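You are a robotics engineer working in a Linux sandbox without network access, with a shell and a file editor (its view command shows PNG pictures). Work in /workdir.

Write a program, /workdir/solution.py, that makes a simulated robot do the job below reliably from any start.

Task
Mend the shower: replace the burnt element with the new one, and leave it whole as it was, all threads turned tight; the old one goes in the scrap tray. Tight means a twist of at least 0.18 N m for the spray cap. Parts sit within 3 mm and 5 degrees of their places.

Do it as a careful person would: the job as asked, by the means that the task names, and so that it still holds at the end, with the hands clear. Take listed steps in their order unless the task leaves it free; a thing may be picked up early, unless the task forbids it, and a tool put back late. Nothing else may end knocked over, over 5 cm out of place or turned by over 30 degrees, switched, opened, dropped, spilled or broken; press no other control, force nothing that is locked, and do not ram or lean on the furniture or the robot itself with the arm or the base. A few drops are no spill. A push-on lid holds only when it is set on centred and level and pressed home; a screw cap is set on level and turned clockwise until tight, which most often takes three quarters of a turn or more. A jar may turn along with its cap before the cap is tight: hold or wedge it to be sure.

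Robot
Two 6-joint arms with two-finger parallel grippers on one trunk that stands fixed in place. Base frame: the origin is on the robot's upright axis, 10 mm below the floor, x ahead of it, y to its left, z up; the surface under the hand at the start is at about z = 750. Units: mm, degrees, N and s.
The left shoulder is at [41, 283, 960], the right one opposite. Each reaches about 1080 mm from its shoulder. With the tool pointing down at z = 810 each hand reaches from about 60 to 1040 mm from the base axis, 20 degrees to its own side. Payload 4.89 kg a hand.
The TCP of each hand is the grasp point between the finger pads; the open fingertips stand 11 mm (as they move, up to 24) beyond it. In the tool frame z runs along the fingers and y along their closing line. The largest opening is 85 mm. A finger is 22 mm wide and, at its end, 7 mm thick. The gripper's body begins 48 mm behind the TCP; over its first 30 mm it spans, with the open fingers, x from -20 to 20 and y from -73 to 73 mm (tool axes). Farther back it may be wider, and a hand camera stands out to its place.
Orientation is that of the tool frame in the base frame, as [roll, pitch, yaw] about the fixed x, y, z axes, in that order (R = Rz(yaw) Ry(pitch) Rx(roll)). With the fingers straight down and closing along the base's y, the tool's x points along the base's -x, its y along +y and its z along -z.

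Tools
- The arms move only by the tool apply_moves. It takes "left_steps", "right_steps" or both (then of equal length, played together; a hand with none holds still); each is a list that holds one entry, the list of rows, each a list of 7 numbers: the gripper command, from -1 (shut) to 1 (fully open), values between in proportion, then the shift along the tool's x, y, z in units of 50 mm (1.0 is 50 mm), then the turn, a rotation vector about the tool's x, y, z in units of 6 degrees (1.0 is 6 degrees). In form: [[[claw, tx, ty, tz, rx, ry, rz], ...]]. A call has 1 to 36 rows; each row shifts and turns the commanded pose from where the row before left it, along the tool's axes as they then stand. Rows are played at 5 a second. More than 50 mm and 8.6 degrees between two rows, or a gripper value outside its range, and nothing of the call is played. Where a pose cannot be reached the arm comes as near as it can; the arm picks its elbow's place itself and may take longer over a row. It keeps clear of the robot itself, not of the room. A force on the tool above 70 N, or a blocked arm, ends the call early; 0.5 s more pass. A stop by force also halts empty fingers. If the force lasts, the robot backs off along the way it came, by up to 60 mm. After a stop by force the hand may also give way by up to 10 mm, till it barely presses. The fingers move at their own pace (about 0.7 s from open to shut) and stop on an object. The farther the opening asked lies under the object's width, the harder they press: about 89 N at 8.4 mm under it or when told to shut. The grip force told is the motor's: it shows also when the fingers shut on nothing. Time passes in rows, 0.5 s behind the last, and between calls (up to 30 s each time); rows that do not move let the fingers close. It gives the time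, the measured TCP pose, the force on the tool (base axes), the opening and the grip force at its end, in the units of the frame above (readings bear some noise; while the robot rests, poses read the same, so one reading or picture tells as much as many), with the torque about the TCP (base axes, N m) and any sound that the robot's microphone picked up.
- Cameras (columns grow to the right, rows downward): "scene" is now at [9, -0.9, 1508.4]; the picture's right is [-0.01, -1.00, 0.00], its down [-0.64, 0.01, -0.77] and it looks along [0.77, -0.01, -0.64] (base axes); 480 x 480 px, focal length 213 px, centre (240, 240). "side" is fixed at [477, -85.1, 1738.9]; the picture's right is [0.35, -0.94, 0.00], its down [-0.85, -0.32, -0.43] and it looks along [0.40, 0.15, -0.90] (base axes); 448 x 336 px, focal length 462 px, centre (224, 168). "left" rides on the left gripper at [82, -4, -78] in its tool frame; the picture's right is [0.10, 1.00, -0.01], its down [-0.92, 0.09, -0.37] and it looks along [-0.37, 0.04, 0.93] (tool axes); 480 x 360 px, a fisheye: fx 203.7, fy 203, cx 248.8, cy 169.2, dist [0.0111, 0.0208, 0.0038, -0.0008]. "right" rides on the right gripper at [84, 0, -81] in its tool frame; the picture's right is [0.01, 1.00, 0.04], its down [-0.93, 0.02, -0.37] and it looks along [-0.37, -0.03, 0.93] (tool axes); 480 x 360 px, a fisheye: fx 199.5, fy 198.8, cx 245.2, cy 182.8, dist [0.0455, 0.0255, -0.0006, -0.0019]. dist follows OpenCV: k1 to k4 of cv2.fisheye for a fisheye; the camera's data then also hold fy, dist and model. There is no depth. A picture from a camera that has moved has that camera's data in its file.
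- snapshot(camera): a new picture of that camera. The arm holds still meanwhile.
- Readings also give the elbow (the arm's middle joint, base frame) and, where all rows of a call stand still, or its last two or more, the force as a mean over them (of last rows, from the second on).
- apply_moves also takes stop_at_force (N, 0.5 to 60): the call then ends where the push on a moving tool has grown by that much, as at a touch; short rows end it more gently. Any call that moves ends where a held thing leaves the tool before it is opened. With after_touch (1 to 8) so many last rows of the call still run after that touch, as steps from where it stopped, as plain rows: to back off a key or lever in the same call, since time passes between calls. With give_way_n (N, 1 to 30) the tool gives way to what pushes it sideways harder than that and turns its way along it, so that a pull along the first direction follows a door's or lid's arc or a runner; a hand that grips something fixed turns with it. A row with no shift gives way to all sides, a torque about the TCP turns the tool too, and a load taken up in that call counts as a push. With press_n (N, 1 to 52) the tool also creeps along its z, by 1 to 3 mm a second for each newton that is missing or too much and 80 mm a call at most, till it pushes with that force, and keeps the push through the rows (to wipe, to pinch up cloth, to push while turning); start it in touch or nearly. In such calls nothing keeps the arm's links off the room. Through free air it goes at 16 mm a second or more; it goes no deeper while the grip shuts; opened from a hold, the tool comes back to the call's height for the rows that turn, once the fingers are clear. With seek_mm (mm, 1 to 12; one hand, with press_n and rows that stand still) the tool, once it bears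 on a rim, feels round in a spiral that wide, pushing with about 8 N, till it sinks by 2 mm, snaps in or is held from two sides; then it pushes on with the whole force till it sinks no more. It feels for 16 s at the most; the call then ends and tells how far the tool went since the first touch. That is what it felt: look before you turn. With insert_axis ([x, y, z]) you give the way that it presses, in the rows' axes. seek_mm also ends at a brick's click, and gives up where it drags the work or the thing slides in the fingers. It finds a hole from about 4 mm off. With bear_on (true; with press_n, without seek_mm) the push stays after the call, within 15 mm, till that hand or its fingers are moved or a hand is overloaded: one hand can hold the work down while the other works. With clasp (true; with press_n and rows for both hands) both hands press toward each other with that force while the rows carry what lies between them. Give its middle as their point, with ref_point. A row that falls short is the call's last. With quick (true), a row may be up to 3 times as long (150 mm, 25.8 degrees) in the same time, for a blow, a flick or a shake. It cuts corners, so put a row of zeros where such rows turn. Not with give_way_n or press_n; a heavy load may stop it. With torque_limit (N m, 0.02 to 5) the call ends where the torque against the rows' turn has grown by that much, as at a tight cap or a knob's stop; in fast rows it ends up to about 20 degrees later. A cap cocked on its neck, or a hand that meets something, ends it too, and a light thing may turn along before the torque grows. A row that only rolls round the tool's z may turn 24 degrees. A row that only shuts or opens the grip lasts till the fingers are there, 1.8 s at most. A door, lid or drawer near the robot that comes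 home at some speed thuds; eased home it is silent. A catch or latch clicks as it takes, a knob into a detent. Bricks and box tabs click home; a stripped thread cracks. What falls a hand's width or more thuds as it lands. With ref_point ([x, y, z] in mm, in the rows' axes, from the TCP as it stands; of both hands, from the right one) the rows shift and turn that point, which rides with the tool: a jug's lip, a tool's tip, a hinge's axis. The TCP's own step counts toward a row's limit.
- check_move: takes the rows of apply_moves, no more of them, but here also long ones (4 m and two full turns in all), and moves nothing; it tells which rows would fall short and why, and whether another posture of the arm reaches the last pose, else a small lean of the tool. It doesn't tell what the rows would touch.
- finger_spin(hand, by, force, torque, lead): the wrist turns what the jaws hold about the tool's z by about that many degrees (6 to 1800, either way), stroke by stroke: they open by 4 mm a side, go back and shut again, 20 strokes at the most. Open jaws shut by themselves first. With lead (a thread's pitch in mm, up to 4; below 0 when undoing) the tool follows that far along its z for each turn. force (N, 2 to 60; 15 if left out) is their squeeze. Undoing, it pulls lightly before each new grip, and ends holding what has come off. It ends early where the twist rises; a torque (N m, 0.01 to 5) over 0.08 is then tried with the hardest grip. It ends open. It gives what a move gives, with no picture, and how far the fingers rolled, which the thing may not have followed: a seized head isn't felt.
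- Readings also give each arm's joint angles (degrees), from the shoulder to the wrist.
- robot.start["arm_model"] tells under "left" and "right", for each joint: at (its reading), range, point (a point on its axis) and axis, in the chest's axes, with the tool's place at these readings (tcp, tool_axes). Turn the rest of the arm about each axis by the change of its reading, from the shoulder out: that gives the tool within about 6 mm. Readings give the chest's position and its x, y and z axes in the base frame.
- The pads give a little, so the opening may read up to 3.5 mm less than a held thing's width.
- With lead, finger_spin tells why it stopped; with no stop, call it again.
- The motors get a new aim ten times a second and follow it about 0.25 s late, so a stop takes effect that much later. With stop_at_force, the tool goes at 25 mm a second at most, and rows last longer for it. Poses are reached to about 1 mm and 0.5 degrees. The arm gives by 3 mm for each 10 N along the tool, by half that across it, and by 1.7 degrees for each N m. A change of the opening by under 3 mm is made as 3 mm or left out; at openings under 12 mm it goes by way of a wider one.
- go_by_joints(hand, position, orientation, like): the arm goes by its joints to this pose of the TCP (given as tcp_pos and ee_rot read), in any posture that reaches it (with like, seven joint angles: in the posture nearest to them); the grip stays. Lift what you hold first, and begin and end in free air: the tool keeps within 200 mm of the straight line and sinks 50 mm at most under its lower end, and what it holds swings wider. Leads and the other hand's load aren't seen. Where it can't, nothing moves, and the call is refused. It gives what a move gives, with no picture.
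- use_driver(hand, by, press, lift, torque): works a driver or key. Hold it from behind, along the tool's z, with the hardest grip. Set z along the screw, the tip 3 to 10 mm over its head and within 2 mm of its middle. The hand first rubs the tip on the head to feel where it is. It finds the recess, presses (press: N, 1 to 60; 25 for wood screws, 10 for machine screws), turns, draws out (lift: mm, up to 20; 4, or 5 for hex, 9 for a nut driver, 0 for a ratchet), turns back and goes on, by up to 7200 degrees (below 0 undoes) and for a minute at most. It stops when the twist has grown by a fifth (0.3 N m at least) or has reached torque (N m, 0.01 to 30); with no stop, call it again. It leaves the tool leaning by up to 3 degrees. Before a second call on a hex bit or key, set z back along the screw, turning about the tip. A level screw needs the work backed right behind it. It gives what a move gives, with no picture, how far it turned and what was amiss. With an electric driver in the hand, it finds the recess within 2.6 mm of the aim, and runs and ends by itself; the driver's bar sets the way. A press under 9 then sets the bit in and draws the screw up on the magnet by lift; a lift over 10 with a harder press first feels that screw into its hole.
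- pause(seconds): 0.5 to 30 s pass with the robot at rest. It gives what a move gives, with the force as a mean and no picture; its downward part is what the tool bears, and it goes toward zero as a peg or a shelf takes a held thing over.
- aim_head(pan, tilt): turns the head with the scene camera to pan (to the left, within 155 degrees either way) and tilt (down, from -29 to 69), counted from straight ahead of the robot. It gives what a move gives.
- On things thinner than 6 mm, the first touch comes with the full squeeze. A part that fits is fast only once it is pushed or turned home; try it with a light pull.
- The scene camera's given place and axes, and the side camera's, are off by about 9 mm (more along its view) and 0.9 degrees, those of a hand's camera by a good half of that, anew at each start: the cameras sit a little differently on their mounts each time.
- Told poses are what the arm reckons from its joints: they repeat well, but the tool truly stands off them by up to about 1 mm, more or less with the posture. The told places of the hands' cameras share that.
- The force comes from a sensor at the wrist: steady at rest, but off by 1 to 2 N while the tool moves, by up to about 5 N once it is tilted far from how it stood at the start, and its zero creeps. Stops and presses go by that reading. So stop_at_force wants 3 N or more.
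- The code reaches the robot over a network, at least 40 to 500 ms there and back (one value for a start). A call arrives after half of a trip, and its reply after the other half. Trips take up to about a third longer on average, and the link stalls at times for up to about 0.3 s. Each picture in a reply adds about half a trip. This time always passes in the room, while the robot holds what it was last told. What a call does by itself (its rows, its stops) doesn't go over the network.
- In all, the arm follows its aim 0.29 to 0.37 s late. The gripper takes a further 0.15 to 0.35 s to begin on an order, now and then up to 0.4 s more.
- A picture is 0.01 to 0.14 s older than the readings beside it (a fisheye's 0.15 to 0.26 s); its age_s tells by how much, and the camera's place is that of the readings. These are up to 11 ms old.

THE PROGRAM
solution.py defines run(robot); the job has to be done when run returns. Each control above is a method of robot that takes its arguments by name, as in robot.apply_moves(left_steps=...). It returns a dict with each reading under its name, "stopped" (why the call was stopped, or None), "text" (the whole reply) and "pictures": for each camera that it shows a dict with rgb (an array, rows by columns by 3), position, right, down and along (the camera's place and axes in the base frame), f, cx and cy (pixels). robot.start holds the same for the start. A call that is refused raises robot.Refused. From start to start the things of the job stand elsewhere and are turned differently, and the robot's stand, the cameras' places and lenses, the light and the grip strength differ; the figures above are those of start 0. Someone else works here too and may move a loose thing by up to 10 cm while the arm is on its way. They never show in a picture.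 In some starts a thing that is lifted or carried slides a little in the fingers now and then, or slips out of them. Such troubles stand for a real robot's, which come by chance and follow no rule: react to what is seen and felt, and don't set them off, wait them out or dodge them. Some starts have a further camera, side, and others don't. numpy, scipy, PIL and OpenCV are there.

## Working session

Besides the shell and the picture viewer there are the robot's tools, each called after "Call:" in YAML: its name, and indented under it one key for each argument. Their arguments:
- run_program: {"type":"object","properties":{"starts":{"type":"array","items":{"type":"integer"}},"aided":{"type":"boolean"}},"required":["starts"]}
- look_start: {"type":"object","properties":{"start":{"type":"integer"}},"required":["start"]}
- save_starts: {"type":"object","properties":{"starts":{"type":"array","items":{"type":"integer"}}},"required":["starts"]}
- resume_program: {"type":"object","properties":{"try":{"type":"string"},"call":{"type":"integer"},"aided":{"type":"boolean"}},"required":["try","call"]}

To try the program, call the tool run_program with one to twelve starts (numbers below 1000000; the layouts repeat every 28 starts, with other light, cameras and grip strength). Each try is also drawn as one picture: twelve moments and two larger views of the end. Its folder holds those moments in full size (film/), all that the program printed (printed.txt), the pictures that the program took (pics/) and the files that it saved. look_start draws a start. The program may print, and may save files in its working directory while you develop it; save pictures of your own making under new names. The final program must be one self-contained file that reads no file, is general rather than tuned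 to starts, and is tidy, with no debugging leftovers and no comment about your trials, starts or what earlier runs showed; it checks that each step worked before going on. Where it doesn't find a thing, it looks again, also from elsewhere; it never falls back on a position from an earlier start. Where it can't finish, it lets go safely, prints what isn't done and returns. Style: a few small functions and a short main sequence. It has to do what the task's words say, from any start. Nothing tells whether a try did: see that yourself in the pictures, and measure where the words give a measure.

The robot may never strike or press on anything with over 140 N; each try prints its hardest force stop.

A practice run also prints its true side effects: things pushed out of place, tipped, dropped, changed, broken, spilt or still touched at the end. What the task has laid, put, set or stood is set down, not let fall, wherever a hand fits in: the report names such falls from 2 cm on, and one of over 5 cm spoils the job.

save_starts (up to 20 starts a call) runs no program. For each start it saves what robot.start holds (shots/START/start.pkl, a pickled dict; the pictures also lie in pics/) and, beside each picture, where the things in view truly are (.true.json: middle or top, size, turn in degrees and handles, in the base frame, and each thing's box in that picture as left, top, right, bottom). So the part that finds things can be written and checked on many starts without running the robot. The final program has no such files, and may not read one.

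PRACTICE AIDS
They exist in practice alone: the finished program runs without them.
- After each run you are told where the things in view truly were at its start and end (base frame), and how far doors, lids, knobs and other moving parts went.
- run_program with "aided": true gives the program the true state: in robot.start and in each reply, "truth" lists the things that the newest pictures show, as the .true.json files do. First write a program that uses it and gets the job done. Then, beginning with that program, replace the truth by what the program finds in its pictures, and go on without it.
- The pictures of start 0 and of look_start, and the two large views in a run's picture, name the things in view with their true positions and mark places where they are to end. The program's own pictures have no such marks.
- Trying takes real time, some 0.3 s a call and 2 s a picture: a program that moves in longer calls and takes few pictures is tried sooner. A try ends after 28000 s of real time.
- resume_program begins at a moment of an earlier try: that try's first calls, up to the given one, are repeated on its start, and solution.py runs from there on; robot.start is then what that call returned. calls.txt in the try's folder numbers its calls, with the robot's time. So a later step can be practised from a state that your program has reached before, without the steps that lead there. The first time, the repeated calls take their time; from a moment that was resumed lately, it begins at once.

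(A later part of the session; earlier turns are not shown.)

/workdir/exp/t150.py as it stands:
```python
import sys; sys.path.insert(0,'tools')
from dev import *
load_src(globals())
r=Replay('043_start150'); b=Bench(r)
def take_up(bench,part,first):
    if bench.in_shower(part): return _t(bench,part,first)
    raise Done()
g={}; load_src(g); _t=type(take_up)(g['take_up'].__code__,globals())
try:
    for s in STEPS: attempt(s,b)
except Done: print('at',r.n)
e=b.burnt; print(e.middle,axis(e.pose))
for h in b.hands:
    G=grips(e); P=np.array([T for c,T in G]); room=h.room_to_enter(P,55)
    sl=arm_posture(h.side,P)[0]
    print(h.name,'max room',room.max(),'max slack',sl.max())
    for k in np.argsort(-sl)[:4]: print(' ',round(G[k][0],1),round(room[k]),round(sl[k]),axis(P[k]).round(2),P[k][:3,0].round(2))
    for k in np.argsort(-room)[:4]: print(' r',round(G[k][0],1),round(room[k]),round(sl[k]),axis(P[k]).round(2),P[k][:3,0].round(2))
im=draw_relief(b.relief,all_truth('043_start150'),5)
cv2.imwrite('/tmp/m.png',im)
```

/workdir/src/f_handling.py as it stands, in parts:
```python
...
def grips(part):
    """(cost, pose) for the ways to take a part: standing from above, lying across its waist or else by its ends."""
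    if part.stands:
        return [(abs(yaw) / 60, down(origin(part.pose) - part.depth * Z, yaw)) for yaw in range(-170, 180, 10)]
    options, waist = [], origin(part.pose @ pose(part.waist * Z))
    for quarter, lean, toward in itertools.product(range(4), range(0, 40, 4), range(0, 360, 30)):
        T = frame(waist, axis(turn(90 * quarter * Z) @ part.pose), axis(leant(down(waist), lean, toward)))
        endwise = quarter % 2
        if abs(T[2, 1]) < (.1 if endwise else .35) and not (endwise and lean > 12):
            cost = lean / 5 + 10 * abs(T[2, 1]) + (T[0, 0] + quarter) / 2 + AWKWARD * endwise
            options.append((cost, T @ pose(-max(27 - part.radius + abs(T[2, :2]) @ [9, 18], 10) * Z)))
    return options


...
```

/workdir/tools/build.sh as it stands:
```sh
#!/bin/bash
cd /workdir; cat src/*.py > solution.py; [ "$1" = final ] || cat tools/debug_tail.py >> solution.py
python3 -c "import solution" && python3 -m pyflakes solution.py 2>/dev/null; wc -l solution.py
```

```bash
cd /workdir && sed -i 's/itertools.product(range(4), range(0, 40, 4), range(0, 360, 30))/itertools.product(range(4), range(0, 48, 4), range(0, 360, 30))/' src/f_handling.py && grep -n "range(0, 48, 4)" src/f_handling.py && timeout 550 python3 exp/t150.py
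```

```text
79:    for quarter, lean, toward in itertools.product(range(4), range(0, 48, 4), range(0, 360, 30)):
Trying to pull the burnt element out and lay it in the scrap tray: the burnt element slipped out of the fingers.
at 176
[1025.6    48.58  749.07] [-0.08  1.    0.  ]
left max room -31.26749654687362 max slack 7.622281672748727
  11.5 -31 8 [ 0.32 -0.56 -0.77] [ 0.13  0.83 -0.55]
  12.3 -31 8 [ 0.32 -0.56 -0.77] [-0.13 -0.83  0.55]
  11.1 -214 0 [ 0.29 -0.51 -0.81] [-0.09 -0.86  0.51]
  10.2 -214 0 [ 0.29 -0.51 -0.81] [ 0.09  0.86 -0.51]
 r 11.5 -31 8 [ 0.32 -0.56 -0.77] [ 0.13  0.83 -0.55]
 r 12.3 -31 8 [ 0.32 -0.56 -0.77] [-0.13 -0.83  0.55]
 r 11.1 -214 0 [ 0.29 -0.51 -0.81] [-0.09 -0.86  0.51]
 r 10.2 -214 0 [ 0.29 -0.51 -0.81] [ 0.09  0.86 -0.51]
right max room -388.22123870730763 max slack -42.64424774146153
  9.6 -388 -43 [ 0.26  0.46 -0.85] [-0.22  0.89  0.41]
  10.9 -388 -43 [ 0.26  0.46 -0.85] [ 0.22 -0.89 -0.41]
  9.6 -443 -54 [ 0.23  0.41 -0.88] [ 0.18 -0.91 -0.37]
  8.4 -443 -54 [ 0.23  0.41 -0.88] [-0.18  0.91  0.37]
 r 9.6 -388 -43 [ 0.26  0.46 -0.85] [-0.22  0.89  0.41]
 r 10.9 -388 -43 [ 0.26  0.46 -0.85] [ 0.22 -0.89 -0.41]
 r 9.6 -443 -54 [ 0.23  0.41 -0.88] [ 0.18 -0.91 -0.37]
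 r 8.4 -443 -54 [ 0.23  0.41 -0.88] [-0.18  0.91  0.37]
```

```bash
cd /workdir && cat src/b_view.py src/c_table.py
```

```text
# ---------------------------------------------------------------- cameras

def blur(image, sigma):
    return cv2.GaussianBlur(np.float32(image), (0, 0), sigma)


def disc(radius):
    return cv2.getStructuringElement(cv2.MORPH_ELLIPSE, (2 * radius + 1,) * 2)


def patch(centre, reach, step, across=X, along=Y):
    """A square grid of points about a centre."""
    s = np.arange(-reach, reach + step / 2, step)
    return centre + s[:, None, None] * across + s[None, :, None] * along


class View:
    """A picture of a hand's fisheye camera, with the correction of its seat and its white."""

    def __init__(self, picture, mount, white):
        self.rgb = np.ascontiguousarray(picture['rgb'], np.uint8)
        self.grey = np.float32(self.rgb).mean(2)
        self.mount, self.white = mount, white
        self.told = frame(picture['position'], picture['right'], picture['along'])
        self.focal = np.array([picture['f'], picture['fy']])
        self.centre = np.array([picture['cx'], picture['cy']]) - .5
        self.dist = np.r_[np.array(picture['dist'])[::-1], 1.]
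        self.correct()

    def correct(self):
        seat = nudged(self.told, self.mount)
        self.place, self.axes = origin(seat), seat[:3, :3]

    def project(self, points):
        local = (np.asarray(points) - self.place) @ self.axes
        off = np.maximum(np.hypot(local[..., 0], local[..., 1]), 1e-9)
        angle = np.minimum(np.arctan2(off, local[..., 2]), 1.6)
        scale = angle * np.polyval(self.dist, angle ** 2) / off
        return local[..., :2] * scale[..., None] * self.focal + self.centre

    def rays(self, pixels):
        flat = (np.asarray(pixels, float) - self.centre) / self.focal
        angles = np.linspace(0, 1.6, 801)
        angle = np.interp(norm(flat, axis=-1), angles * np.polyval(self.dist, angles ** 2), angles)[..., None]
        return np.concatenate([unit(flat) * np.sin(angle), np.cos(angle)], axis=-1) @ self.axes.T

    def sample(self, image, grid, outside=0.):
        """What an image made from this picture shows at a grid of points in the room."""
        return cv2.remap(np.float32(image), np.float32(self.project(grid)), None, cv2.INTER_LINEAR,
                         borderValue=(outside,) * 4)

    def lit(self):
        """The pixels that are clear of the black fingers and corners."""
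        dark = cv2.morphologyEx(np.uint8(blur(self.rgb.max(2), 1) < 35), cv2.MORPH_OPEN, disc(3))
        return cv2.dilate(dark, disc(7)) == 0

    def warmth(self):
        """About 1 for the element's orange, 0 for grey and black, -1 for the cup's blue."""
        r, g, b = cv2.split(np.float32(blur(self.rgb, .6) / self.white))
        return 2.8 * (r - b) / (r + g + b + .3)

    def slopes(self):
        """How steeply the brightness rises along the rows and down the columns."""
        shade = blur(np.log(self.grey + 20), 1.2)
        return np.dstack([cv2.Sobel(shade, -1, 1, 0), cv2.Sobel(shade, -1, 0, 1)]) / 8

    def features(self):
        points, codes = cv2.SIFT_create(contrastThreshold=.02, enable_precise_upscale=True).detectAndCompute(
            np.uint8(self.grey), np.uint8(self.lit))
        return np.array([k.pt for k in points]), np.sqrt(codes / codes.sum(1, keepdims=True))


def crossings(a, b, in_a, in_b):
    """Where the rays of matched points in two views meet, how far off, and by how many pixels they miss."""
    ra, rb, base = a.rays(in_a), b.rays(in_b), b.place - a.place
    normal = np.cross(ra, rb)
    size = np.maximum(np.sum(normal ** 2, 1), 1e-9)
    far = np.array([np.sum(np.cross(base, r) * normal, 1) / size for r in (rb, ra)])
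    miss = a.focal[0] * (normal @ base) / np.sqrt(size) / np.maximum(norm(far, axis=0), 1e-9)
    return a.place + far[0][:, None] * ra, far.min(0), miss


def matches(a, b):
    (in_a, code_a), (in_b, code_b) = a.features, b.features
    unlike = 1 - code_a @ code_b.T
    best, two = unlike.argmin(1), np.partition(unlike, 1, axis=1)
    sure = (unlike.argmin(0)[best] == np.arange(len(best))) & (two[:, 0] < .6 * two[:, 1])
    in_a, in_b = in_a[sure], in_b[best[sure]]
    _, far, miss = crossings(a, b, in_a, in_b)
    sound = (far > 60) & (far < 2000) & (abs(miss) < 4 + 2000 / np.maximum(far, 1))
    return a, b, in_a[sound], in_b[sound]


def calibrate(views, mounts):
    """Corrects the seats of both hand cameras so that their pictures agree.

    Gives the points that the pictures share, and for each a place that it was seen from."""
    pairs = [matches(a, b) for a, b in itertools.combinations(views, 2) if norm(a.place - b.place) > 40]
    pairs = [pair for pair in pairs if len(pair[2]) >= 8]

    def errors(x):
        mounts[:] = x.reshape(2, 6)
        for view in views:
            view.correct()
        return np.concatenate([crossings(*pair)[2] / .3 for pair in pairs] + list(mounts / np.repeat([5, .5], 3)))

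    for tolerance in (5, 1):
        errors(least_squares(errors, mounts.flatten(), loss='cauchy', f_scale=tolerance, max_nfev=12).x)
    return np.stack([(point, view.place) for pair in pairs for point, _, miss in zip(*crossings(*pair))
                     if abs(miss) < 1 for view in pair[:2]], axis=1)


# ---------------------------------------------------------------- the table and what stands on it

ROUGH_TABLE = 745.  # where the search for the table's height begins
TALLEST = 290.  # how high things on the table are taken to be at the most


def grain(view, grid, within):
    """The fine texture that a view shows on a plane, inside a mask."""
    ok = (view.sample(within, grid) > .99) & (norm(grid - view.place, axis=-1) < 900)
    shade = view.sample(np.log(blur(view.grey, .8) + 10), grid) * ok
    fine, coarse = (blur(shade, s) / (blur(ok, s) + 1e-6) for s in (1, 3))
    return np.tanh((fine - coarse) / .015) * ok


def on_table(view, image):
    """The usual value of an image over the middle of the table."""
    middle = patch(np.array([750, 0, ROUGH_TABLE]), 240, 8, X, 2 * Y)
    return np.median(view.sample(image, middle)[view.sample(view.lit, middle) > .99], axis=0)


def plain_regions(view):
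    """Numbers the regions of a picture that have the table's tint and no sharp edge in them."""
    shade = np.log(np.float32(view.rgb) + 10)
    fine = blur(shade, 1.1) - blur(shade, 3)
    slope = norm([cv2.Sobel(fine, -1, 1, 0), cv2.Sobel(fine, -1, 0, 1)], axis=0).max(2) / 8
    tint = (blur(shade, 1.5) - on_table(view, shade)).std(2)
    faint = max(.007, 2.8 * on_table(view, slope))
    edge = ndimage.binary_propagation(slope > 2 * faint, np.ones((3, 3)), slope > faint)
    plain = np.uint8(~edge & (tint < .09) & view.lit & (view.grey < 250))
    return cv2.dilate(np.uint16(ndimage.label(cv2.erode(plain, disc(4)))[0]), disc(4))


def table_height(views, guess=ROUGH_TABLE):
    """The height of the plane on which the textures of all views fall together."""
    plain = [plain_regions(view) > 0 for view in views]

    def agreement(z):
        grid = patch(np.array([750, 0, z]), 450, 5)
        grains = np.array([grain(view, grid, mask) for view, mask in zip(views, plain)])
        return np.sum(grains.sum(0) ** 2) / np.sum(grains ** 2)

    for step in (8, 2, .5):
        guess = max(guess + step * np.arange(-5, 6), key=agreement)
    return guess


def largest(mask):
    blobs = ndimage.label(mask)[0]
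    return mask & (blobs == np.bincount(blobs.ravel(), mask.ravel()).argmax())


def hull(mask):
    return cv2.fillConvexPoly(np.zeros(mask.shape, np.uint8), cv2.convexHull(cv2.findNonZero(np.uint8(mask))), 1) > 0


def bare_table(views, grid):
    """For each view, where on the table's plane it sees the bare top: plain, and grained as in the others."""
    regions = [plain_regions(view) for view in views]
    grains = [grain(view, grid, r > 0) for view, r in zip(views, regions)]
    for view, region, own in zip(views, regions, grains):
        rest, number = sum(grains) - own, np.int32(np.rint(view.sample(region, grid)) * (own != 0))
        terms = own * rest, own ** 2, rest ** 2, own != 0
        both, a, b, size = (np.bincount(number.ravel(), t.ravel())[number] + 1e-9 for t in terms)
        whole = both / np.sqrt(a * b) > .42 + 3 / np.sqrt(size)
        both, a, b, size = (blur(t, 4) + 1e-9 for t in terms)
        yield ndimage.binary_opening(whole & (both / np.sqrt(a * b) > .3), disc(3))


def spot_oblong(views, centre, reach, hue, outline, within):
    """Searches a level plane for a shape of a hue: how well it matches, its middle and its long direction."""
    grid, flat, votes, seen, found = patch(centre, reach, 4), patch(0 * Z, 160, 4), 0, .01, []
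    for view in views:
        tone, depth, _ = cv2.split(cv2.cvtColor(view.sample(view.rgb / view.white, grid), cv2.COLOR_RGB2HSV))
        lit = view.sample(view.lit, grid)
        votes, seen = votes + lit * (depth > .3) * (abs(wrap(tone - hue)) < 14), seen + lit
    image = np.float32(np.clip(2.5 * votes / seen - .5, 0, 1) * within(grid))
    for degrees in range(0, 360, 5):
        out = outline(flat @ level(degrees), flat @ level(degrees + 90))
        inside, around = out < 0, abs(out - 20) < 10
        match = cv2.filter2D(image, -1, inside / inside.sum() - around / around.sum())
        found.append((match.max(), grid.reshape(-1, 3)[match.argmax()], level(degrees)))
    return best_of(found)


def off_tray(along, across):
    return np.maximum(abs(along) - 75, abs(across) - 54)


def off_board(along, across):
    """How far points lie off the bare wood of the board that carries the shower."""
    return np.max([abs(along) - 112, abs(across) - 68, 48 - np.hypot(along - 36, across)], axis=0)


def glass_rims(views, table):
    """The middles of thin level rings over the table: all that shows of a clear beaker."""
    shades, flat = [np.log(view.grey + 10) for view in views], patch(0 * Z, 48, 2)
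    lines = [np.dstack([np.tanh(abs(blur(shade, .8) - blur(shade, 1.6)) / .015) * view.lit, view.lit])
             for view, shade in zip(views, shades)]
    off = abs(norm(flat, axis=-1) - 33)
    arcs = [(arc & (off < 2), arc & (abs(off - 9) < 3)) for arc in (unit(flat) @ way > .7 for way in (X, Y, -X, -Y))]
    for height in range(81, 100, 3):
        grid = patch(np.array([800, 0, table + height]), 760, 2)[140:-140]
        strength, weight = cv2.split(sum(view.sample(line, grid) / norm(grid - view.place, axis=-1, keepdims=True) ** 2
                                         for view, line in zip(views, lines)))
        image = strength / (weight + 3e-6)
        match = [cv2.filter2D(image, -1, on / on.sum() - beside / beside.sum()) for on, beside in arcs]
        yield from grid[np.min(match, axis=0) > .13]


def before_leaflet(points, layers):
    """Which cells lie in the free air over the leaflet's leaning front, found as a plane among the points."""
    points = points[(abs(points[:, 2] - layers[0, 0, 0, 2] - 160) < 130) & (points[:, 0] < 1400)]
    trio = points[np.random.default_rng(0).integers(len(points), size=(3, 500))]
    normals = unit(np.cross(trio[1] - trio[0], trio[2] - trio[0]))
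    near = (abs(points @ normals.T - np.sum(normals * trio[0], 1)) < 5) & (abs(abs(normals[:, 2]) - .35) < .2)
    on = points[near[:, near.sum(0).argmax()]]
    normal = np.linalg.svd(on - on.mean(0), full_matrices=False)[2][2]
    ahead, along = (layers - on.mean(0)) @ normal * np.sign(normal[2]), unit(np.cross(normal, Z))
    first, last = np.percentile(on @ along, [1, 99]) + [-40, 40]
    return (ahead > 8) & (ahead[0] < 30) & (layers @ along > first) & (layers @ along < last)


def on_sight_lines(points, eyes, layers):
    """Which cells lie on the lines along which some points were seen."""
    along = np.linspace(points + 20 * unit(eyes - points), eyes, 150).reshape(-1, 3)
    index = np.roll(along - layers[0, 0, 0], 1, axis=1) / 10 + .5
    return np.histogramdd(index, [np.arange(n + 1) for n in layers.shape[:3]])[0] > 0


def behind(view, image, grid, layers):
    """What an image on the table's grid holds behind the points of the layers, as seen from a view."""
    eye, corner = view.place, grid[0, 0]
    feet = eye + (layers - eye) * (corner[2] - eye[2]) / (layers[..., 2:] - eye[2])
    return np.array([cv2.remap(np.float32(image), where, None, cv2.INTER_LINEAR)
                     for where in np.float32((feet - corner)[..., 1::-1] / 4)])


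class Relief:
    """A height map of the table: whatever the pictures do not see the bare top through is solid."""

    def __init__(self, views, points, eyes, table):
        grid = patch(np.array([800, 0, table]), 800, 4)[75:-75]
        self.cells = patch(np.array([800, 0, table]), 800, 10)[30:-30]
        layers = np.array([self.cells + h * Z for h in np.arange(0, TALLEST, 10)])
        bares = list(bare_table(views, grid))
        top = hull(largest(ndimage.binary_opening(sum(bares) > 1, disc(3))))
        shown = [top * view.sample(view.lit & (view.grey < 250), grid) for view in views]
        counts = sum(behind(view, np.dstack(masks), grid, layers) for view, *masks in zip(views, bares, shown))
        through, seen = counts[..., 0], counts[..., 1]
        solid = through < np.clip(.27 * seen, .9, np.where(layers[..., 2] < table + 100, 3.5, 1.9))
        solid &= ~before_leaflet(points, layers)
        solid[5:] &= ~on_sight_lines(points, eyes, layers[5:])
        self.inland = cv2.resize(4 * ndimage.distance_transform_edt(top), self.cells.shape[1::-1])
        self.plainness = through[0] / (seen[0] + 1)
        self.height = np.zeros(self.inland.shape)
        layer = foot = ndimage.binary_dilation(ndimage.binary_opening(solid[0] & (self.inland > 30)))
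        for k in range(len(solid)):
            layer = solid[k] & foot & ndimage.binary_dilation(layer)
            self.height[layer] = 10 * k + 10
        self.glass = np.zeros(self.inland.shape)
        for rim in glass_rims(views, table):
            self.glass[(norm((self.cells - rim)[..., :2], axis=-1) < 38) & (self.inland > 0)] = 100

    def settle(self, middle, along, half, height):
        """Puts a known height in the place of the estimate, over an oblong."""
        flat = self.cells - middle
        self.height[(abs(flat @ along) < half[0]) & (abs(flat @ np.cross(Z, along)) < half[1])] = height
        self.height = np.maximum(self.height, self.glass)
        above = np.arange(0, 450, 10) > ndimage.grey_opening(self.height, 2)[..., None]
        self.air = 10 * ndimage.distance_transform_edt(above)

    def distance(self, points):
        index = np.moveaxis(points - self.cells[0, 0], -1, 0) / 10
        return ndimage.map_coordinates(self.air, index, order=1, mode='nearest')

    def within(self, points):
        return self.at(self.inland, points) > 10

    def open_ground(self, points):
        """Where a loose part may lie: on the table, and not inside what stands there."""
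        return self.within(points) & (self.at(ndimage.grey_erosion(self.height, 5), points) < 60)

    def at(self, image, points):
        """What an image on the map's cells holds under the points."""
        return ndimage.map_coordinates(image, np.moveaxis(points - self.cells[0, 0], -1, 0)[:2] / 10, order=1)
```

```bash
cd /workdir && cat src/d_parts.py
```

```text
# ---------------------------------------------------------------- the parts, by their looks

SPRAY_HOLES = np.array([r * level(360 * k / n) for r, n in ((6, 6), (13, 12), (20, 24)) for k in range(n)])
CIRCLE = np.array([level(a) for a in range(0, 360, 15)])
PINS = 7. * np.array([X, -X])
FAINT, LIKELY, MATCH, SURE = .4, .5, .6, .68  # grades of agreement between a part and a picture
# The shifts and turns that are left free when a pose is fitted.
STANDING, LYING, ASKEW, AXIAL = (2, 2, 0, 0, 0, 0), (0, 3, 3, 8, 0, 0), (2, 2, 0, 4, 4, 0), (0, 0, 2, 0, 0, 0)


def placed(T, points):
    return points @ T[:3, :3].T + origin(T)


def likeness(image, stencil, mask):
    """How well the masked part of a stencil correlates with an image, at each of its places."""
    stencil = np.float32((stencil - stencil[mask].mean()) * mask)
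    mean, square = (cv2.filter2D(i, -1, np.float32(mask / mask.sum())) for i in (image, image ** 2))
    return cv2.filter2D(image, -1, stencil / norm(stencil)) / np.sqrt(mask.sum() * (square - mean ** 2 + .01))


class Part:
    """A round part of the shower, made of cylinders: from, to (counted from its top), radius, tone.

    In its seat its top stands `rise` over the socket. A hand takes it from above with the TCP `depth` under its top,
    or crosswise at its `waist`."""

    def __init__(self, size):
        self.size, self.pose = size, None
        self.astray = self.upturned = False
        self.blocked = []  # the last closing lines along which the fingers did not get around it
        self.length, self.rise, self.waist = size * np.array([self.length, self.rise, self.waist])
        self.pieces = np.array(self.pieces) * [size, size, size, 1]
        self.width, self.radius = 2 * self.pieces[0, 2], self.pieces[:, 2].max()
        self.to_middle = pose(self.length / 2 * Z)

    @property
    def middle(self):
        return origin(self.pose @ self.to_middle)

    @property
    def stands(self):
        return axis(self.pose)[2] < -.9

    def span(self, grip):
        """How wide the part is along the closing line of a hand."""
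        return self.length if abs(axis(self.pose) @ grip[:3, 1]) > .7 else self.width

    def lying(self, middle, degrees):
        return frame(middle, Z, level(degrees)) @ inv(self.to_middle)

    def drawing(self, view, T, corner, shape):
        """The part's tones as a view would show them, three times enlarged."""
        canvas, eye = np.zeros(shape, np.float32), (view.place - origin(T)) @ axis(T)
        for start, end, radius, tone in sorted(self.pieces, key=lambda p: -abs(np.clip(eye, p[0], p[1]) - eye)):
            rims = placed(T, np.vstack([radius * CIRCLE + start * Z, radius * CIRCLE + end * Z]))
            outline = cv2.convexHull(np.int32(16 * (3 * (view.project(rims) - corner) + 1)))
            cv2.fillConvexPoly(canvas, outline, tone, shift=4)
        return canvas

    def fit(self, views, T, steps):
        """How well the part matches the views (up to 1) at its best pose near T, and that pose."""
        middle, crops = T @ self.to_middle, []
        for view in views:
            half = int(view.focal[0] * (self.length / 2 + 22) / norm(origin(middle) - view.place))
            centre = np.rint(view.project(origin(middle)))
            crop = cv2.getRectSubPix(np.float32(self.tone(view)), (2 * half + 1,) * 2, centre)
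            crops.append((view, centre - half, cv2.resize(crop, None, fx=3, fy=3)))

        def score(x):
            total = 0
            for view, corner, crop in crops:
                drawn = self.drawing(view, nudged(middle, x) @ inv(self.to_middle), corner, crop.shape)
                near = cv2.dilate(drawn, np.ones((19, 19), np.uint8)) > 0
                a, b = drawn[near], crop[near]
                if len(a):
                    total += np.mean((a - a.mean()) * b) / (a.std() * np.hypot(b.std(), .1) + 1e-9)
            return total / len(crops)

        x, match = climb(score, steps)
        return match, nudged(middle, x) @ inv(self.to_middle)

    def fit_along(self, views, T, shifts):
        """The same along the part's axis only, beginning at several shifts."""
        return best_of(self.fit(views, T @ pose(shift * Z), AXIAL) for shift in shifts)

    def spot(self, views, centre, reach, within):
        """The pose, on its side on the table about a centre, in which both ends of the part match the views best."""
        grid, flat, found = patch(centre + self.radius * Z, reach, 1.5), patch(0 * Z, 45, 1.5), []
        weights = [view.sample(view.lit, grid) / norm(grid - view.place, axis=-1) ** 4 + 1e-16 for view in views]
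        image = np.average([view.sample(self.tone(view), grid) for view in views], axis=0, weights=weights)
        image = cv2.morphologyEx(np.float32(image), cv2.MORPH_TOPHAT, disc(int(self.radius))) * within(grid)
        for degrees in range(0, 360, 15):
            along, across = flat @ level(degrees) + self.length / 2, abs(flat @ level(degrees + 90))
            stencil = blur(sum(t * ((along > a) & (along <= b) & (across < r)) for a, b, r, t in self.pieces), 1.3)
            ends = [(abs(along / self.pieces[-1, 1] - at) < .4) & (across < self.radius + 10) for at in (.2, .8)]
            match = np.minimum(*(likeness(image, stencil, end) for end in ends))
            found.append((match.max(), self.lying(grid.reshape(-1, 3)[match.argmax()], degrees)))
        return best_of(found)[1]

    def find(self, views, centre, reach, within):
        """Searches the table about a centre: how well the part matches, and its pose."""
        T = self.spot(views, centre, reach, within)
        middle = origin(T @ self.to_middle)
        guesses = [(T, LYING), (self.lying(middle, heading(-axis(T))), LYING),
                   (down(at_height(middle, centre[2] + self.length)), STANDING)]
        around = patch(middle, 30, 10)
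        views = sorted(views, key=lambda v: norm(v.place - middle) / (v.sample(v.lit, around).mean() + .01))
        return best_of(self.fit(views[:3], *guess) for guess in guesses)


class Element(Part):
    name, length, rise, waist, depth = 'new element', 57, 48.6, 29.5, -10.5
    pieces = [(0, 13, 11.5, 1), (13, 42.5, 10.8, .25), (42.5, 46.7, 13, 1)]

    def tone(self, view):
        """How orange each pixel is; for an element that has fallen, also against brown wood or the red tray."""
        r, g, b = cv2.split(np.float32(blur(view.rgb, .6) / view.white))
        return np.clip(1.6 * np.minimum(r - b, 4 * (g - b)) - .45 if self.astray else view.warmth, 0, 1)

    def shows_top(self, view):
        return True

    def pin_roll(self, view, T):
        """The roll, from the x of a pose, of the line through the two pins, from a view of the foot; or None."""
        r, g, _ = cv2.split(blur(view.rgb, .6) / view.white + .05)
        flat = patch(0 * Z, 18, .5)
        yellow = view.sample(g / r, placed(T, self.size * flat + self.pieces[-1, 1] * Z))
        brass = np.clip(yellow - np.median(yellow[norm(flat, axis=-1) < 9]) - .06, 0, .15)
        face = ndimage.binary_erosion(hull(largest(ndimage.binary_opening(brass == 0, disc(2)))), disc(2))
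        spread, lines = np.linalg.eigh(np.cov(flat[face].T, aweights=brass[face] + 1e-6))
        return heading(lines[:, 2]) if spread[2] > 30 and spread[1] < 10 else None


class BurntElement(Element):
    name = 'burnt element'
    pieces = [(*piece[:3], 1) for piece in Element.pieces]

    def tone(self, view):
        return np.maximum(1.3 - 2.4 * (view.rgb / view.white).max(2), 0)


class Cup(Part):
    name, length, rise, waist, depth = 'heating cup', 55, 55, 27.5, 12
    pieces = [(0, 55, 19, 1)]

    def tone(self, view):
        blue = np.clip(-3 * view.warmth - .4, 0, 1)
        return np.maximum(blue, ndimage.binary_fill_holes(blue > .1) & (view.grey < 40))

    def shows_top(self, view):
        """Whether the end that is taken for the top is closed: no darker than its rim."""
        face, rim = view.sample(view.grey, placed(self.pose, self.size * np.array([11 * CIRCLE, 17 * CIRCLE])))
        return np.median(face) > .6 * np.median(rim)


class Cap(Part):
    """Its top is known by the spray holes; where they do not show, it is known by its outline."""

    name, length, rise, waist, depth = 'spray cap', 63, 62.6, 31.5, 16
    pieces = [(0, 63, 27.5, 1)]

    def spot_top(self, view, T, reach):
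        """How well the spray holes match about a pose, also a little nearer or farther, and their pose."""
        match, top, size = spot_holes(view, T, reach, self.size * np.array([.91, .955, 1, 1.045, 1.09]))
        return match, pose((origin(top) - view.place) * (self.size / size - 1)) @ top

    def shows_top(self, view):
        return self.spot_top(view, self.pose, 12)[0] > MATCH

    def on_edges(self, view, middles, along):
        """For some middles and one axis: how well the rims and flanks in sight lie on edges (up to 1)."""
        sight = view.place - middles
        side = unit(np.cross(along, sight))
        axes = np.stack([side, np.cross(side, along), np.copysign(1, sight @ along)[:, None] * along], axis=1)
        arc, end = self.radius * CIRCLE[1:12:2], self.length / 2 * Z
        flank = self.radius * X + np.linspace(-.8 * end, .8 * end, len(arc))
        curves = np.array([arc + end, arc - end, flank, -flank, end - arc])
        pixels = view.project(middles[:, None, None] + curves @ axes[:, None])
        slope = cv2.remap(view.slopes, np.float32(pixels.reshape(len(middles), -1, 2)), None, cv2.INTER_LINEAR)
        slope, run = slope.reshape(pixels.shape), unit(np.gradient(pixels, axis=2))
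        strength = norm(slope, axis=-1)
        match = np.mean((strength - 1.5 * abs(np.sum(slope * run, -1))) / (strength + .008), axis=2)
        _, mantle, face = np.clip((np.sum(axes * sight[:, None], -1) - [0, self.radius, end[2]]) / 50, 0, 1).T
        in_sight = [np.ones(len(middles)), mantle, mantle, mantle, face]
        colourless = abs(view.sample(view.warmth, middles[None])[0]) < .5
        return 1.3 * colourless * np.average(match.T, axis=0, weights=in_sight)

    def fit(self, views, T, steps):
        if axis(T)[2] < -.5:
            match, top = self.spot_top(views[0], T, 12)
            if match > MATCH or steps == AXIAL:
                return match * (match > MATCH), fit_holes(views, top, self.size, [.7, .7, 1, 0, 0, 2, 0])[0]

        def score(x):
            middle = nudged(T @ self.to_middle, x)
            return np.mean([self.on_edges(view, origin(middle)[None], axis(middle)) for view in views])

        x, match = climb(score, steps)
        return match, nudged(T @ self.to_middle, x) @ inv(self.to_middle)

    def find(self, views, centre, reach, within):
        match, top = self.spot_top(views[0], down(centre + self.length * Z), reach)
        if match > MATCH:
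            return match, top
        places, found = patch(centre, reach, 4).reshape(-1, 3), []
        guesses = [(self.lying(self.radius * Z, degrees), LYING) for degrees in range(0, 180, 12)]
        for T, steps in guesses + [(down(self.length * Z), STANDING)]:
            best = np.argmax(within(places) * self.on_edges(views[0], places + origin(T @ self.to_middle), axis(T)))
            found.append(self.fit(views, pose(places[best]) @ T, steps))
        return best_of(found)


def spot_holes(view, T, reach, sizes):
    """Searches the plane of a pose for the cap's spray holes: how well they match, their pose and size.

    Where the picture is overexposed, fainter dots count."""
    grid, found = patch(origin(T), reach + 25, .5, T[:3, 0], T[:3, 1]), []
    grey = view.sample(view.grey, grid)
    shade, contrast = blur(np.log(grey + 5), 1.8), np.interp(blur(grey, 6), (235, 252), (.018, .004))
    xx, xy, yy = (cv2.Sobel(shade, -1, a, b) for a, b in ((2, 0), (1, 1), (0, 2)))
    dots = blur(np.tanh(np.maximum((xx + yy) / 2 - np.hypot((xx - yy) / 2, xy), 0) / contrast), 1.2)
    for size, spin in itertools.product(sizes, range(-28, 30, 4)):
        stencil = np.zeros((101, 101), np.float32)
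        stencil[tuple(np.int32(50.5 + 2 * size * placed(turn(spin * Z), SPRAY_HOLES)).T[:2])] = .11
        _, match, _, (col, row) = cv2.minMaxLoc(cv2.filter2D(dots, -1, blur(stencil, 1.5) - blur(stencil, 4)))
        found.append((match, pose(grid[row, col], T[:3, :3]) @ turn(spin * Z), size))
    return best_of(found)


def fit_holes(views, T, size, steps):
    """The cap's pose and size at which its spray holes lie best on the dark dots."""
    shades = [np.log(view.grey + 5) for view in views]
    darks = [np.minimum(blur(shade, 2.5) - blur(shade, .8), .3) for shade in shades]

    def score(x):
        holes = placed(nudged(T, x), SPRAY_HOLES[None] * (size + x[6]))
        return np.mean([view.sample(dark, holes) for view, dark in zip(views, darks)])

    x, _ = climb(score, steps, 3)
    return nudged(T, x), size + x[6]


def nearest_to_rays(views, points):
    """The point at which the rays from the views through their points meet."""
    squares = [np.eye(3) - np.outer(*[unit(p - view.place)] * 2) for view, p in zip(views, points)]
    return np.linalg.solve(sum(squares), sum(square @ p for square, p in zip(squares, points)))


def fit_socket(views, T, size):
    """How well the socket's two brass rings match near a pose (up to 1), and their pose, with x along their line."""
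    points = np.vstack([size * PINS[:, None] + r * CIRCLE for r in (3.1, 1, 5.4)])
    pattern = unit(np.repeat([4, -1, -3], 2 * len(CIRCLE)))
    glows = [np.float32(np.maximum(view.rgb / view.white @ [1, 0, -.7], 0)) for view in views]

    def score(T):
        seen = np.array([view.sample(glow, placed(T, points)).ravel() for view, glow in zip(views, glows)])
        return np.mean(unit(seen - seen.mean(1, keepdims=True)) @ pattern)

    offsets = itertools.product((-1.5, 0, 1.5), (-1.5, 0, 1.5), range(-6, 7, 2), [0], [0], range(0, 180, 12))
    T = max((nudged(T, x) for x in offsets), key=score)
    x, match = climb(lambda x: score(nudged(T, x)), [.6, .6, 1, 0, 0, 5], 3)
    return match, nudged(T, x)
```

```bash
cd /workdir && sed -i 's/range(0, 48, 4), range(0, 360, 30))/range(0, 44, 4), range(0, 360, 30))/' src/f_handling.py && rm -rf src_v7 && cp -r src src_v7 && tools/build.sh final && cp solution.py solution_044.py && grep -n -i -E "truth|pickle|open\(|debug|aided" solution.py; tail -8 solution.py
```

```text
1654 solution.py
    return False


def run(robot):
    bench = Bench(robot)
    left_over = list(itertools.dropwhile(lambda step: attempt(step, bench), STEPS))
    attempt(stand_clear, bench)
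    print('Not done: ' + ', '.join(step.__doc__ for step in left_over) if left_over else 'The shower is mended.')
```

Call:
run_program:
  starts: [166,167,168,169,170,171,172,173,174,175,176,177]
  aided: false

```text
start 166: the program ran to its end; ended at 714 s after 310 calls; force stops 0; side effects: none; picture: runs/044_start166/film.png
truly, at the start (base frame, mm): new element middle [790.0, -51.0, 756.0], turned -58.0 degrees; spray cap middle [839.0, 151.0, 843.0], turned 13.0 degrees; scrap top [758.0, 397.0, 748.0], turned -68.0 degrees; hand soap bottle middle [485.0, 490.0, 872.0], turned 142.0 degrees; citric acid beaker middle [569.0, 628.0, 789.0], turned -85.0 degrees; glued pipe middle [702.0, 156.0, 799.0], turned -148.0 degrees; scrap tray middle [758.0, 397.0, 758.0], turned -68.0 degrees
truly, at the end (base frame, mm): new element middle [839.0, 151.0, 831.0], turned 101.0 degrees; spray cap middle [839.0, 151.0, 842.0], turned -35.0 degrees; burnt element middle [753.0, 393.0, 760.0], turned 30.0 degrees; scrap top [758.0, 397.0, 748.0], turned -68.0 degrees; hand soap bottle middle [485.0, 490.0, 872.0], turned 142.0 degrees; citric acid beaker middle [569.0, 628.0, 789.0], turned -85.0 degrees
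The shower is mended.

start 167: the program ran to its end; ended at 903 s after 377 calls; force stops 0; side effects: none; picture: runs/044_start167/film.png
truly, at the start (base frame, mm): new element middle [816.0, -355.0, 742.0], turned 102.0 degrees; spray cap middle [827.0, -102.0, 829.0], turned 147.0 degrees; scrap top [862.0, 185.0, 735.0], turned -76.0 degrees; dish soap bottle middle [646.0, -198.0, 828.0], turned 32.0 degrees; hair cream tub middle [632.0, -472.0, 806.0], turned -81.0 degrees; spray bottle middle [676.0, -4.0, 866.0], turned -146.0 degrees
truly, at the end (base frame, mm): new element middle [827.0, -102.0, 816.0], turned -94.0 degrees; spray cap middle [827.0, -102.0, 827.0], turned 43.0 degrees; burnt element middle [865.0, 183.0, 747.0], turned -117.0 degrees; scrap top [861.0, 185.0, 735.0], turned -76.0 degrees; hair cream tub middle [632.0, -472.0, 806.0], turned -81.0 degrees
Trying to plug the new element in: the new element is no longer where it was.
The shower is mended.

start 168: the program ran to its end; ended at 1157 s after 490 calls; force stops 0; side effects: none; picture: runs/044_start168/film.png
truly, at the start (base frame, mm): new element middle [801.0, -132.0, 762.0], turned -89.0 degrees; spray cap middle [856.0, 72.0, 856.0], turned -61.0 degrees; scrap top [847.0, 329.0, 754.0], turned -89.0 degrees; spray bottle middle [792.0, -346.0, 884.0], turned 163.0 degrees; hand torch middle [651.0, 218.0, 833.0], turned -32.0 degrees; dish soap bottle middle [663.0, -9.0, 847.0], turned -165.0 degrees; wooden block middle [882.0, -241.0, 760.0], turned -134.0 degrees
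truly, at the end (base frame, mm): new element middle [856.0, 72.0, 844.0], turned 95.0 degrees; spray cap middle [856.0, 72.0, 856.0], turned 38.0 degrees; burnt element middle [849.0, 337.0, 767.0], turned -11.0 degrees; scrap top [847.0, 329.0, 754.0], turned -89.0 degrees; hand torch middle [651.0, 218.0, 833.0], turned -32.0 degrees
Trying to plug the new element in: the new element slipped out of the fingers.
Trying to plug the new element in: the new element slipped out of the fingers.
The shower is mended.

start 169: the program ran to its end; ended at 812 s after 352 calls; force stops 0; side effects: none; picture: runs/044_start169/film.png
truly, at the start (base frame, mm): new element middle [921.0, -390.0, 749.0], turned -9.0 degrees; spray cap middle [850.0, -167.0, 837.0], turned 74.0 degrees; scrap top [909.0, 98.0, 741.0], turned -99.0 degrees; hand soap bottle middle [746.0, -41.0, 864.0], turned 52.0 degrees; wooden block middle [768.0, -427.0, 747.0], turned -48.0 degrees
truly, at the end (base frame, mm): heating cup middle [851.0, -168.0, 832.0], turned -99.0 degrees; new element middle [850.0, -167.0, 824.0], turned 79.0 degrees; spray cap middle [850.0, -167.0, 835.0], turned -11.0 degrees; scrap top [909.0, 98.0, 741.0], turned -99.0 degrees
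The shower is mended.

start 170: the program ran to its end; ended at 820 s after 333 calls; force stops 0; side effects: none; picture: runs/044_start170/film.png
truly, at the start (base frame, mm): new element middle [762.0, -206.0, 749.0], turned -77.0 degrees; spray cap middle [851.0, -123.0, 846.0], turned 25.0 degrees; scrap top [802.0, 158.0, 740.0], turned -88.0 degrees; dish soap bottle middle [683.0, -345.0, 833.0], turned 67.0 degrees; hand torch middle [650.0, 14.0, 819.0], turned -167.0 degrees; scrap tray middle [802.0, 158.0, 751.0], turned -88.0 degrees
truly, at the end (base frame, mm): heating cup middle [852.0, -124.0, 841.0], turned -55.0 degrees; new element middle [851.0, -123.0, 833.0], turned 96.0 degrees; spray cap middle [851.0, -123.0, 845.0], turned -38.0 degrees; burnt element middle [796.0, 148.0, 753.0], turned -177.0 degrees; scrap top [803.0, 158.0, 740.0], turned -88.0 degrees; dish soap bottle middle [683.0, -345.0, 833.0], turned 67.0 degrees
Trying to put the heating cup back: the heating cup is no longer where it was.
The shower is mended.

start 171: the program ran to its end; ended at 660 s after 294 calls; force stops 0; side effects: none; picture: runs/044_start171/film.png
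truly, at the start (base frame, mm): new element middle [782.0, -309.0, 759.0], turned 8.0 degrees; spray cap middle [852.0, 10.0, 851.0], turned -96.0 degrees; scrap top [870.0, 285.0, 751.0], turned -106.0 degrees; hand torch middle [669.0, 43.0, 830.0], turned -79.0 degrees; wooden block middle [803.0, -177.0, 772.0], turned -127.0 degrees
truly, at the end (base frame, mm): new element middle [852.0, 10.0, 839.0], turned -99.0 degrees; spray cap middle [852.0, 10.0, 851.0], turned -9.0 degrees; burnt element middle [876.0, 279.0, 764.0], turned 51.0 degrees; scrap top [870.0, 285.0, 751.0], turned -106.0 degrees
The shower is mended.

start 172: the program ran to its end; ended at 820 s after 328 calls; force stops 0; side effects: none; picture: runs/044_start172/film.png
truly, at the start (base frame, mm): new element middle [816.0, -220.0, 744.0], turned -85.0 degrees; spray cap middle [851.0, 36.0, 829.0], turned -87.0 degrees; scrap top [813.0, 313.0, 737.0], turned -89.0 degrees; cotton pad pack middle [676.0, 64.0, 825.0], turned 145.0 degrees; hand soap bottle middle [665.0, -311.0, 860.0], turned -98.0 degrees; hair cream tub middle [681.0, -99.0, 808.0], turned 177.0 degrees; scrap tray middle [813.0, 313.0, 748.0], turned -89.0 degrees
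truly, at the end (base frame, mm): new element middle [851.0, 36.0, 818.0], turned 91.0 degrees; spray cap middle [851.0, 36.0, 829.0], turned -33.0 degrees; burnt element middle [817.0, 317.0, 748.0], turned 8.0 degrees; scrap top [814.0, 313.0, 737.0], turned -89.0 degrees; hand soap bottle middle [665.0, -311.0, 860.0], turned -98.0 degrees
The shower is mended.

start 173: the program ran to its end; ended at 719 s after 292 calls; force stops 0; side effects: none; picture: runs/044_start173/film.png
truly, at the start (base frame, mm): new element middle [888.0, -274.0, 742.0], turned -108.0 degrees; spray cap middle [816.0, 52.0, 827.0], turned 1.0 degrees; scrap top [802.0, 333.0, 735.0], turned -99.0 degrees; dish soap bottle middle [696.0, -78.0, 828.0], turned -169.0 degrees; scrap tray middle [802.0, 333.0, 745.0], turned -99.0 degrees
truly, at the end (base frame, mm): new element middle [816.0, 52.0, 816.0], turned -86.0 degrees; spray cap middle [816.0, 52.0, 826.0], turned 119.0 degrees; burnt element middle [800.0, 338.0, 746.0], turned 67.0 degrees; scrap top [802.0, 333.0, 735.0], turned -99.0 degrees
The shower is mended.

start 174: the program ran to its end; ended at 810 s after 299 calls; force stops 0; side effects: none; picture: runs/044_start174/film.png
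truly, at the start (base frame, mm): new element middle [737.0, -210.0, 746.0], turned -76.0 degrees; spray cap middle [849.0, -148.0, 834.0], turned 45.0 degrees; scrap top [902.0, 110.0, 738.0], turned -94.0 degrees; spray bottle middle [669.0, -429.0, 869.0], turned -138.0 degrees; hand torch middle [705.0, 213.0, 817.0], turned 161.0 degrees; wooden block middle [814.0, -415.0, 743.0], turned -71.0 degrees
truly, at the end (base frame, mm): new element middle [849.0, -148.0, 822.0], turned 78.0 degrees; spray cap middle [849.0, -148.0, 833.0], turned 58.0 degrees; burnt element middle [889.0, 112.0, 750.0], turned 127.0 degrees; scrap top [902.0, 110.0, 738.0], turned -94.0 degrees; spray bottle middle [669.0, -429.0, 869.0], turned -138.0 degrees
The shower is mended.

start 175: the program ran to its end; ended at 994 s after 409 calls; force stops 0; side effects: none; picture: runs/044_start175/film.png
truly, at the start (base frame, mm): new element middle [802.0, -201.0, 756.0], turned -24.0 degrees; spray cap middle [857.0, -33.0, 844.0], turned 117.0 degrees; scrap top [944.0, 210.0, 748.0], turned -102.0 degrees; glued pipe middle [755.0, 249.0, 799.0], turned 157.0 degrees; wooden block middle [742.0, -244.0, 754.0], turned -53.0 degrees; scrap tray middle [944.0, 210.0, 759.0], turned -102.0 degrees
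truly, at the end (base frame, mm): heating cup middle [858.0, -32.0, 838.0], turned -105.0 degrees; new element middle [857.0, -33.0, 831.0], turned 78.0 degrees; spray cap middle [857.0, -33.0, 842.0], turned 37.0 degrees; burnt element middle [926.0, 241.0, 760.0], turned -56.0 degrees; scrap top [945.0, 210.0, 748.0], turned -103.0 degrees
Trying to plug the new element in: the new element slipped out of the fingers.
The shower is mended.

start 176: the program ran to its end; ended at 778 s after 328 calls; force stops 0; side effects: none; picture: runs/044_start176/film.png
truly, at the start (base frame, mm): new element middle [792.0, 132.0, 752.0], turned 0.0 degrees; spray cap middle [871.0, 206.0, 841.0], turned 0.0 degrees; scrap top [793.0, 443.0, 744.0], turned -92.0 degrees; cotton pad pack middle [564.0, 372.0, 833.0], turned -175.0 degrees; hand torch middle [654.0, 202.0, 824.0], turned -179.0 degrees; scrap tray middle [793.0, 443.0, 755.0], turned -92.0 degrees
truly, at the end (base frame, mm): new element middle [871.0, 206.0, 829.0], turned -78.0 degrees; spray cap middle [871.0, 206.0, 841.0], turned 32.0 degrees; burnt element middle [790.0, 437.0, 756.0], turned -170.0 degrees; scrap top [793.0, 443.0, 744.0], turned -92.0 degrees; cotton pad pack middle [564.0, 372.0, 833.0], turned -175.0 degrees; hand torch middle [654.0, 202.0, 824.0], turned -179.0 degrees
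The shower is mended.

start 177: the program ran to its end; ended at 3043 s after 1231 calls; force stops 0; side effects: es burnt on the floor; picture: runs/044_start177/film.png
truly, at the start (base frame, mm): new element middle [959.0, -336.0, 756.0], turned -165.0 degrees; spray cap middle [901.0, -140.0, 845.0], turned -20.0 degrees; scrap top [930.0, 128.0, 748.0], turned -81.0 degrees; hair cream tub middle [703.0, -94.0, 819.0], turned 23.0 degrees
truly, at the end (base frame, mm): heating cup middle [691.0, -501.0, 771.0], turned 166.0 degrees; new element middle [959.0, -336.0, 756.0], turned -165.0 degrees; spray cap middle [691.0, -351.0, 774.0], turned -70.0 degrees; burnt element middle [521.0, 290.0, 16.0], turned -34.0 degrees; scrap top [930.0, 128.0, 748.0], turned -81.0 degrees
Trying to pull the burnt element out and lay it in the scrap tray: the burnt element slipped out of the fingers.
Trying to pull the burnt element out and lay it in the scrap tray: the burnt element is no longer where it was.
Trying to pull the burnt element out and lay it in the scrap tray: the burnt element is no longer where it was.
Trying to pull the burnt element out and lay it in the scrap tray: the burnt element was not found.
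Not done: pull the burnt element out and lay it in the scrap tray, find the socket's holes, plug the new element in, put the heating cup back, screw the spray cap on, turn the spray cap tight
```

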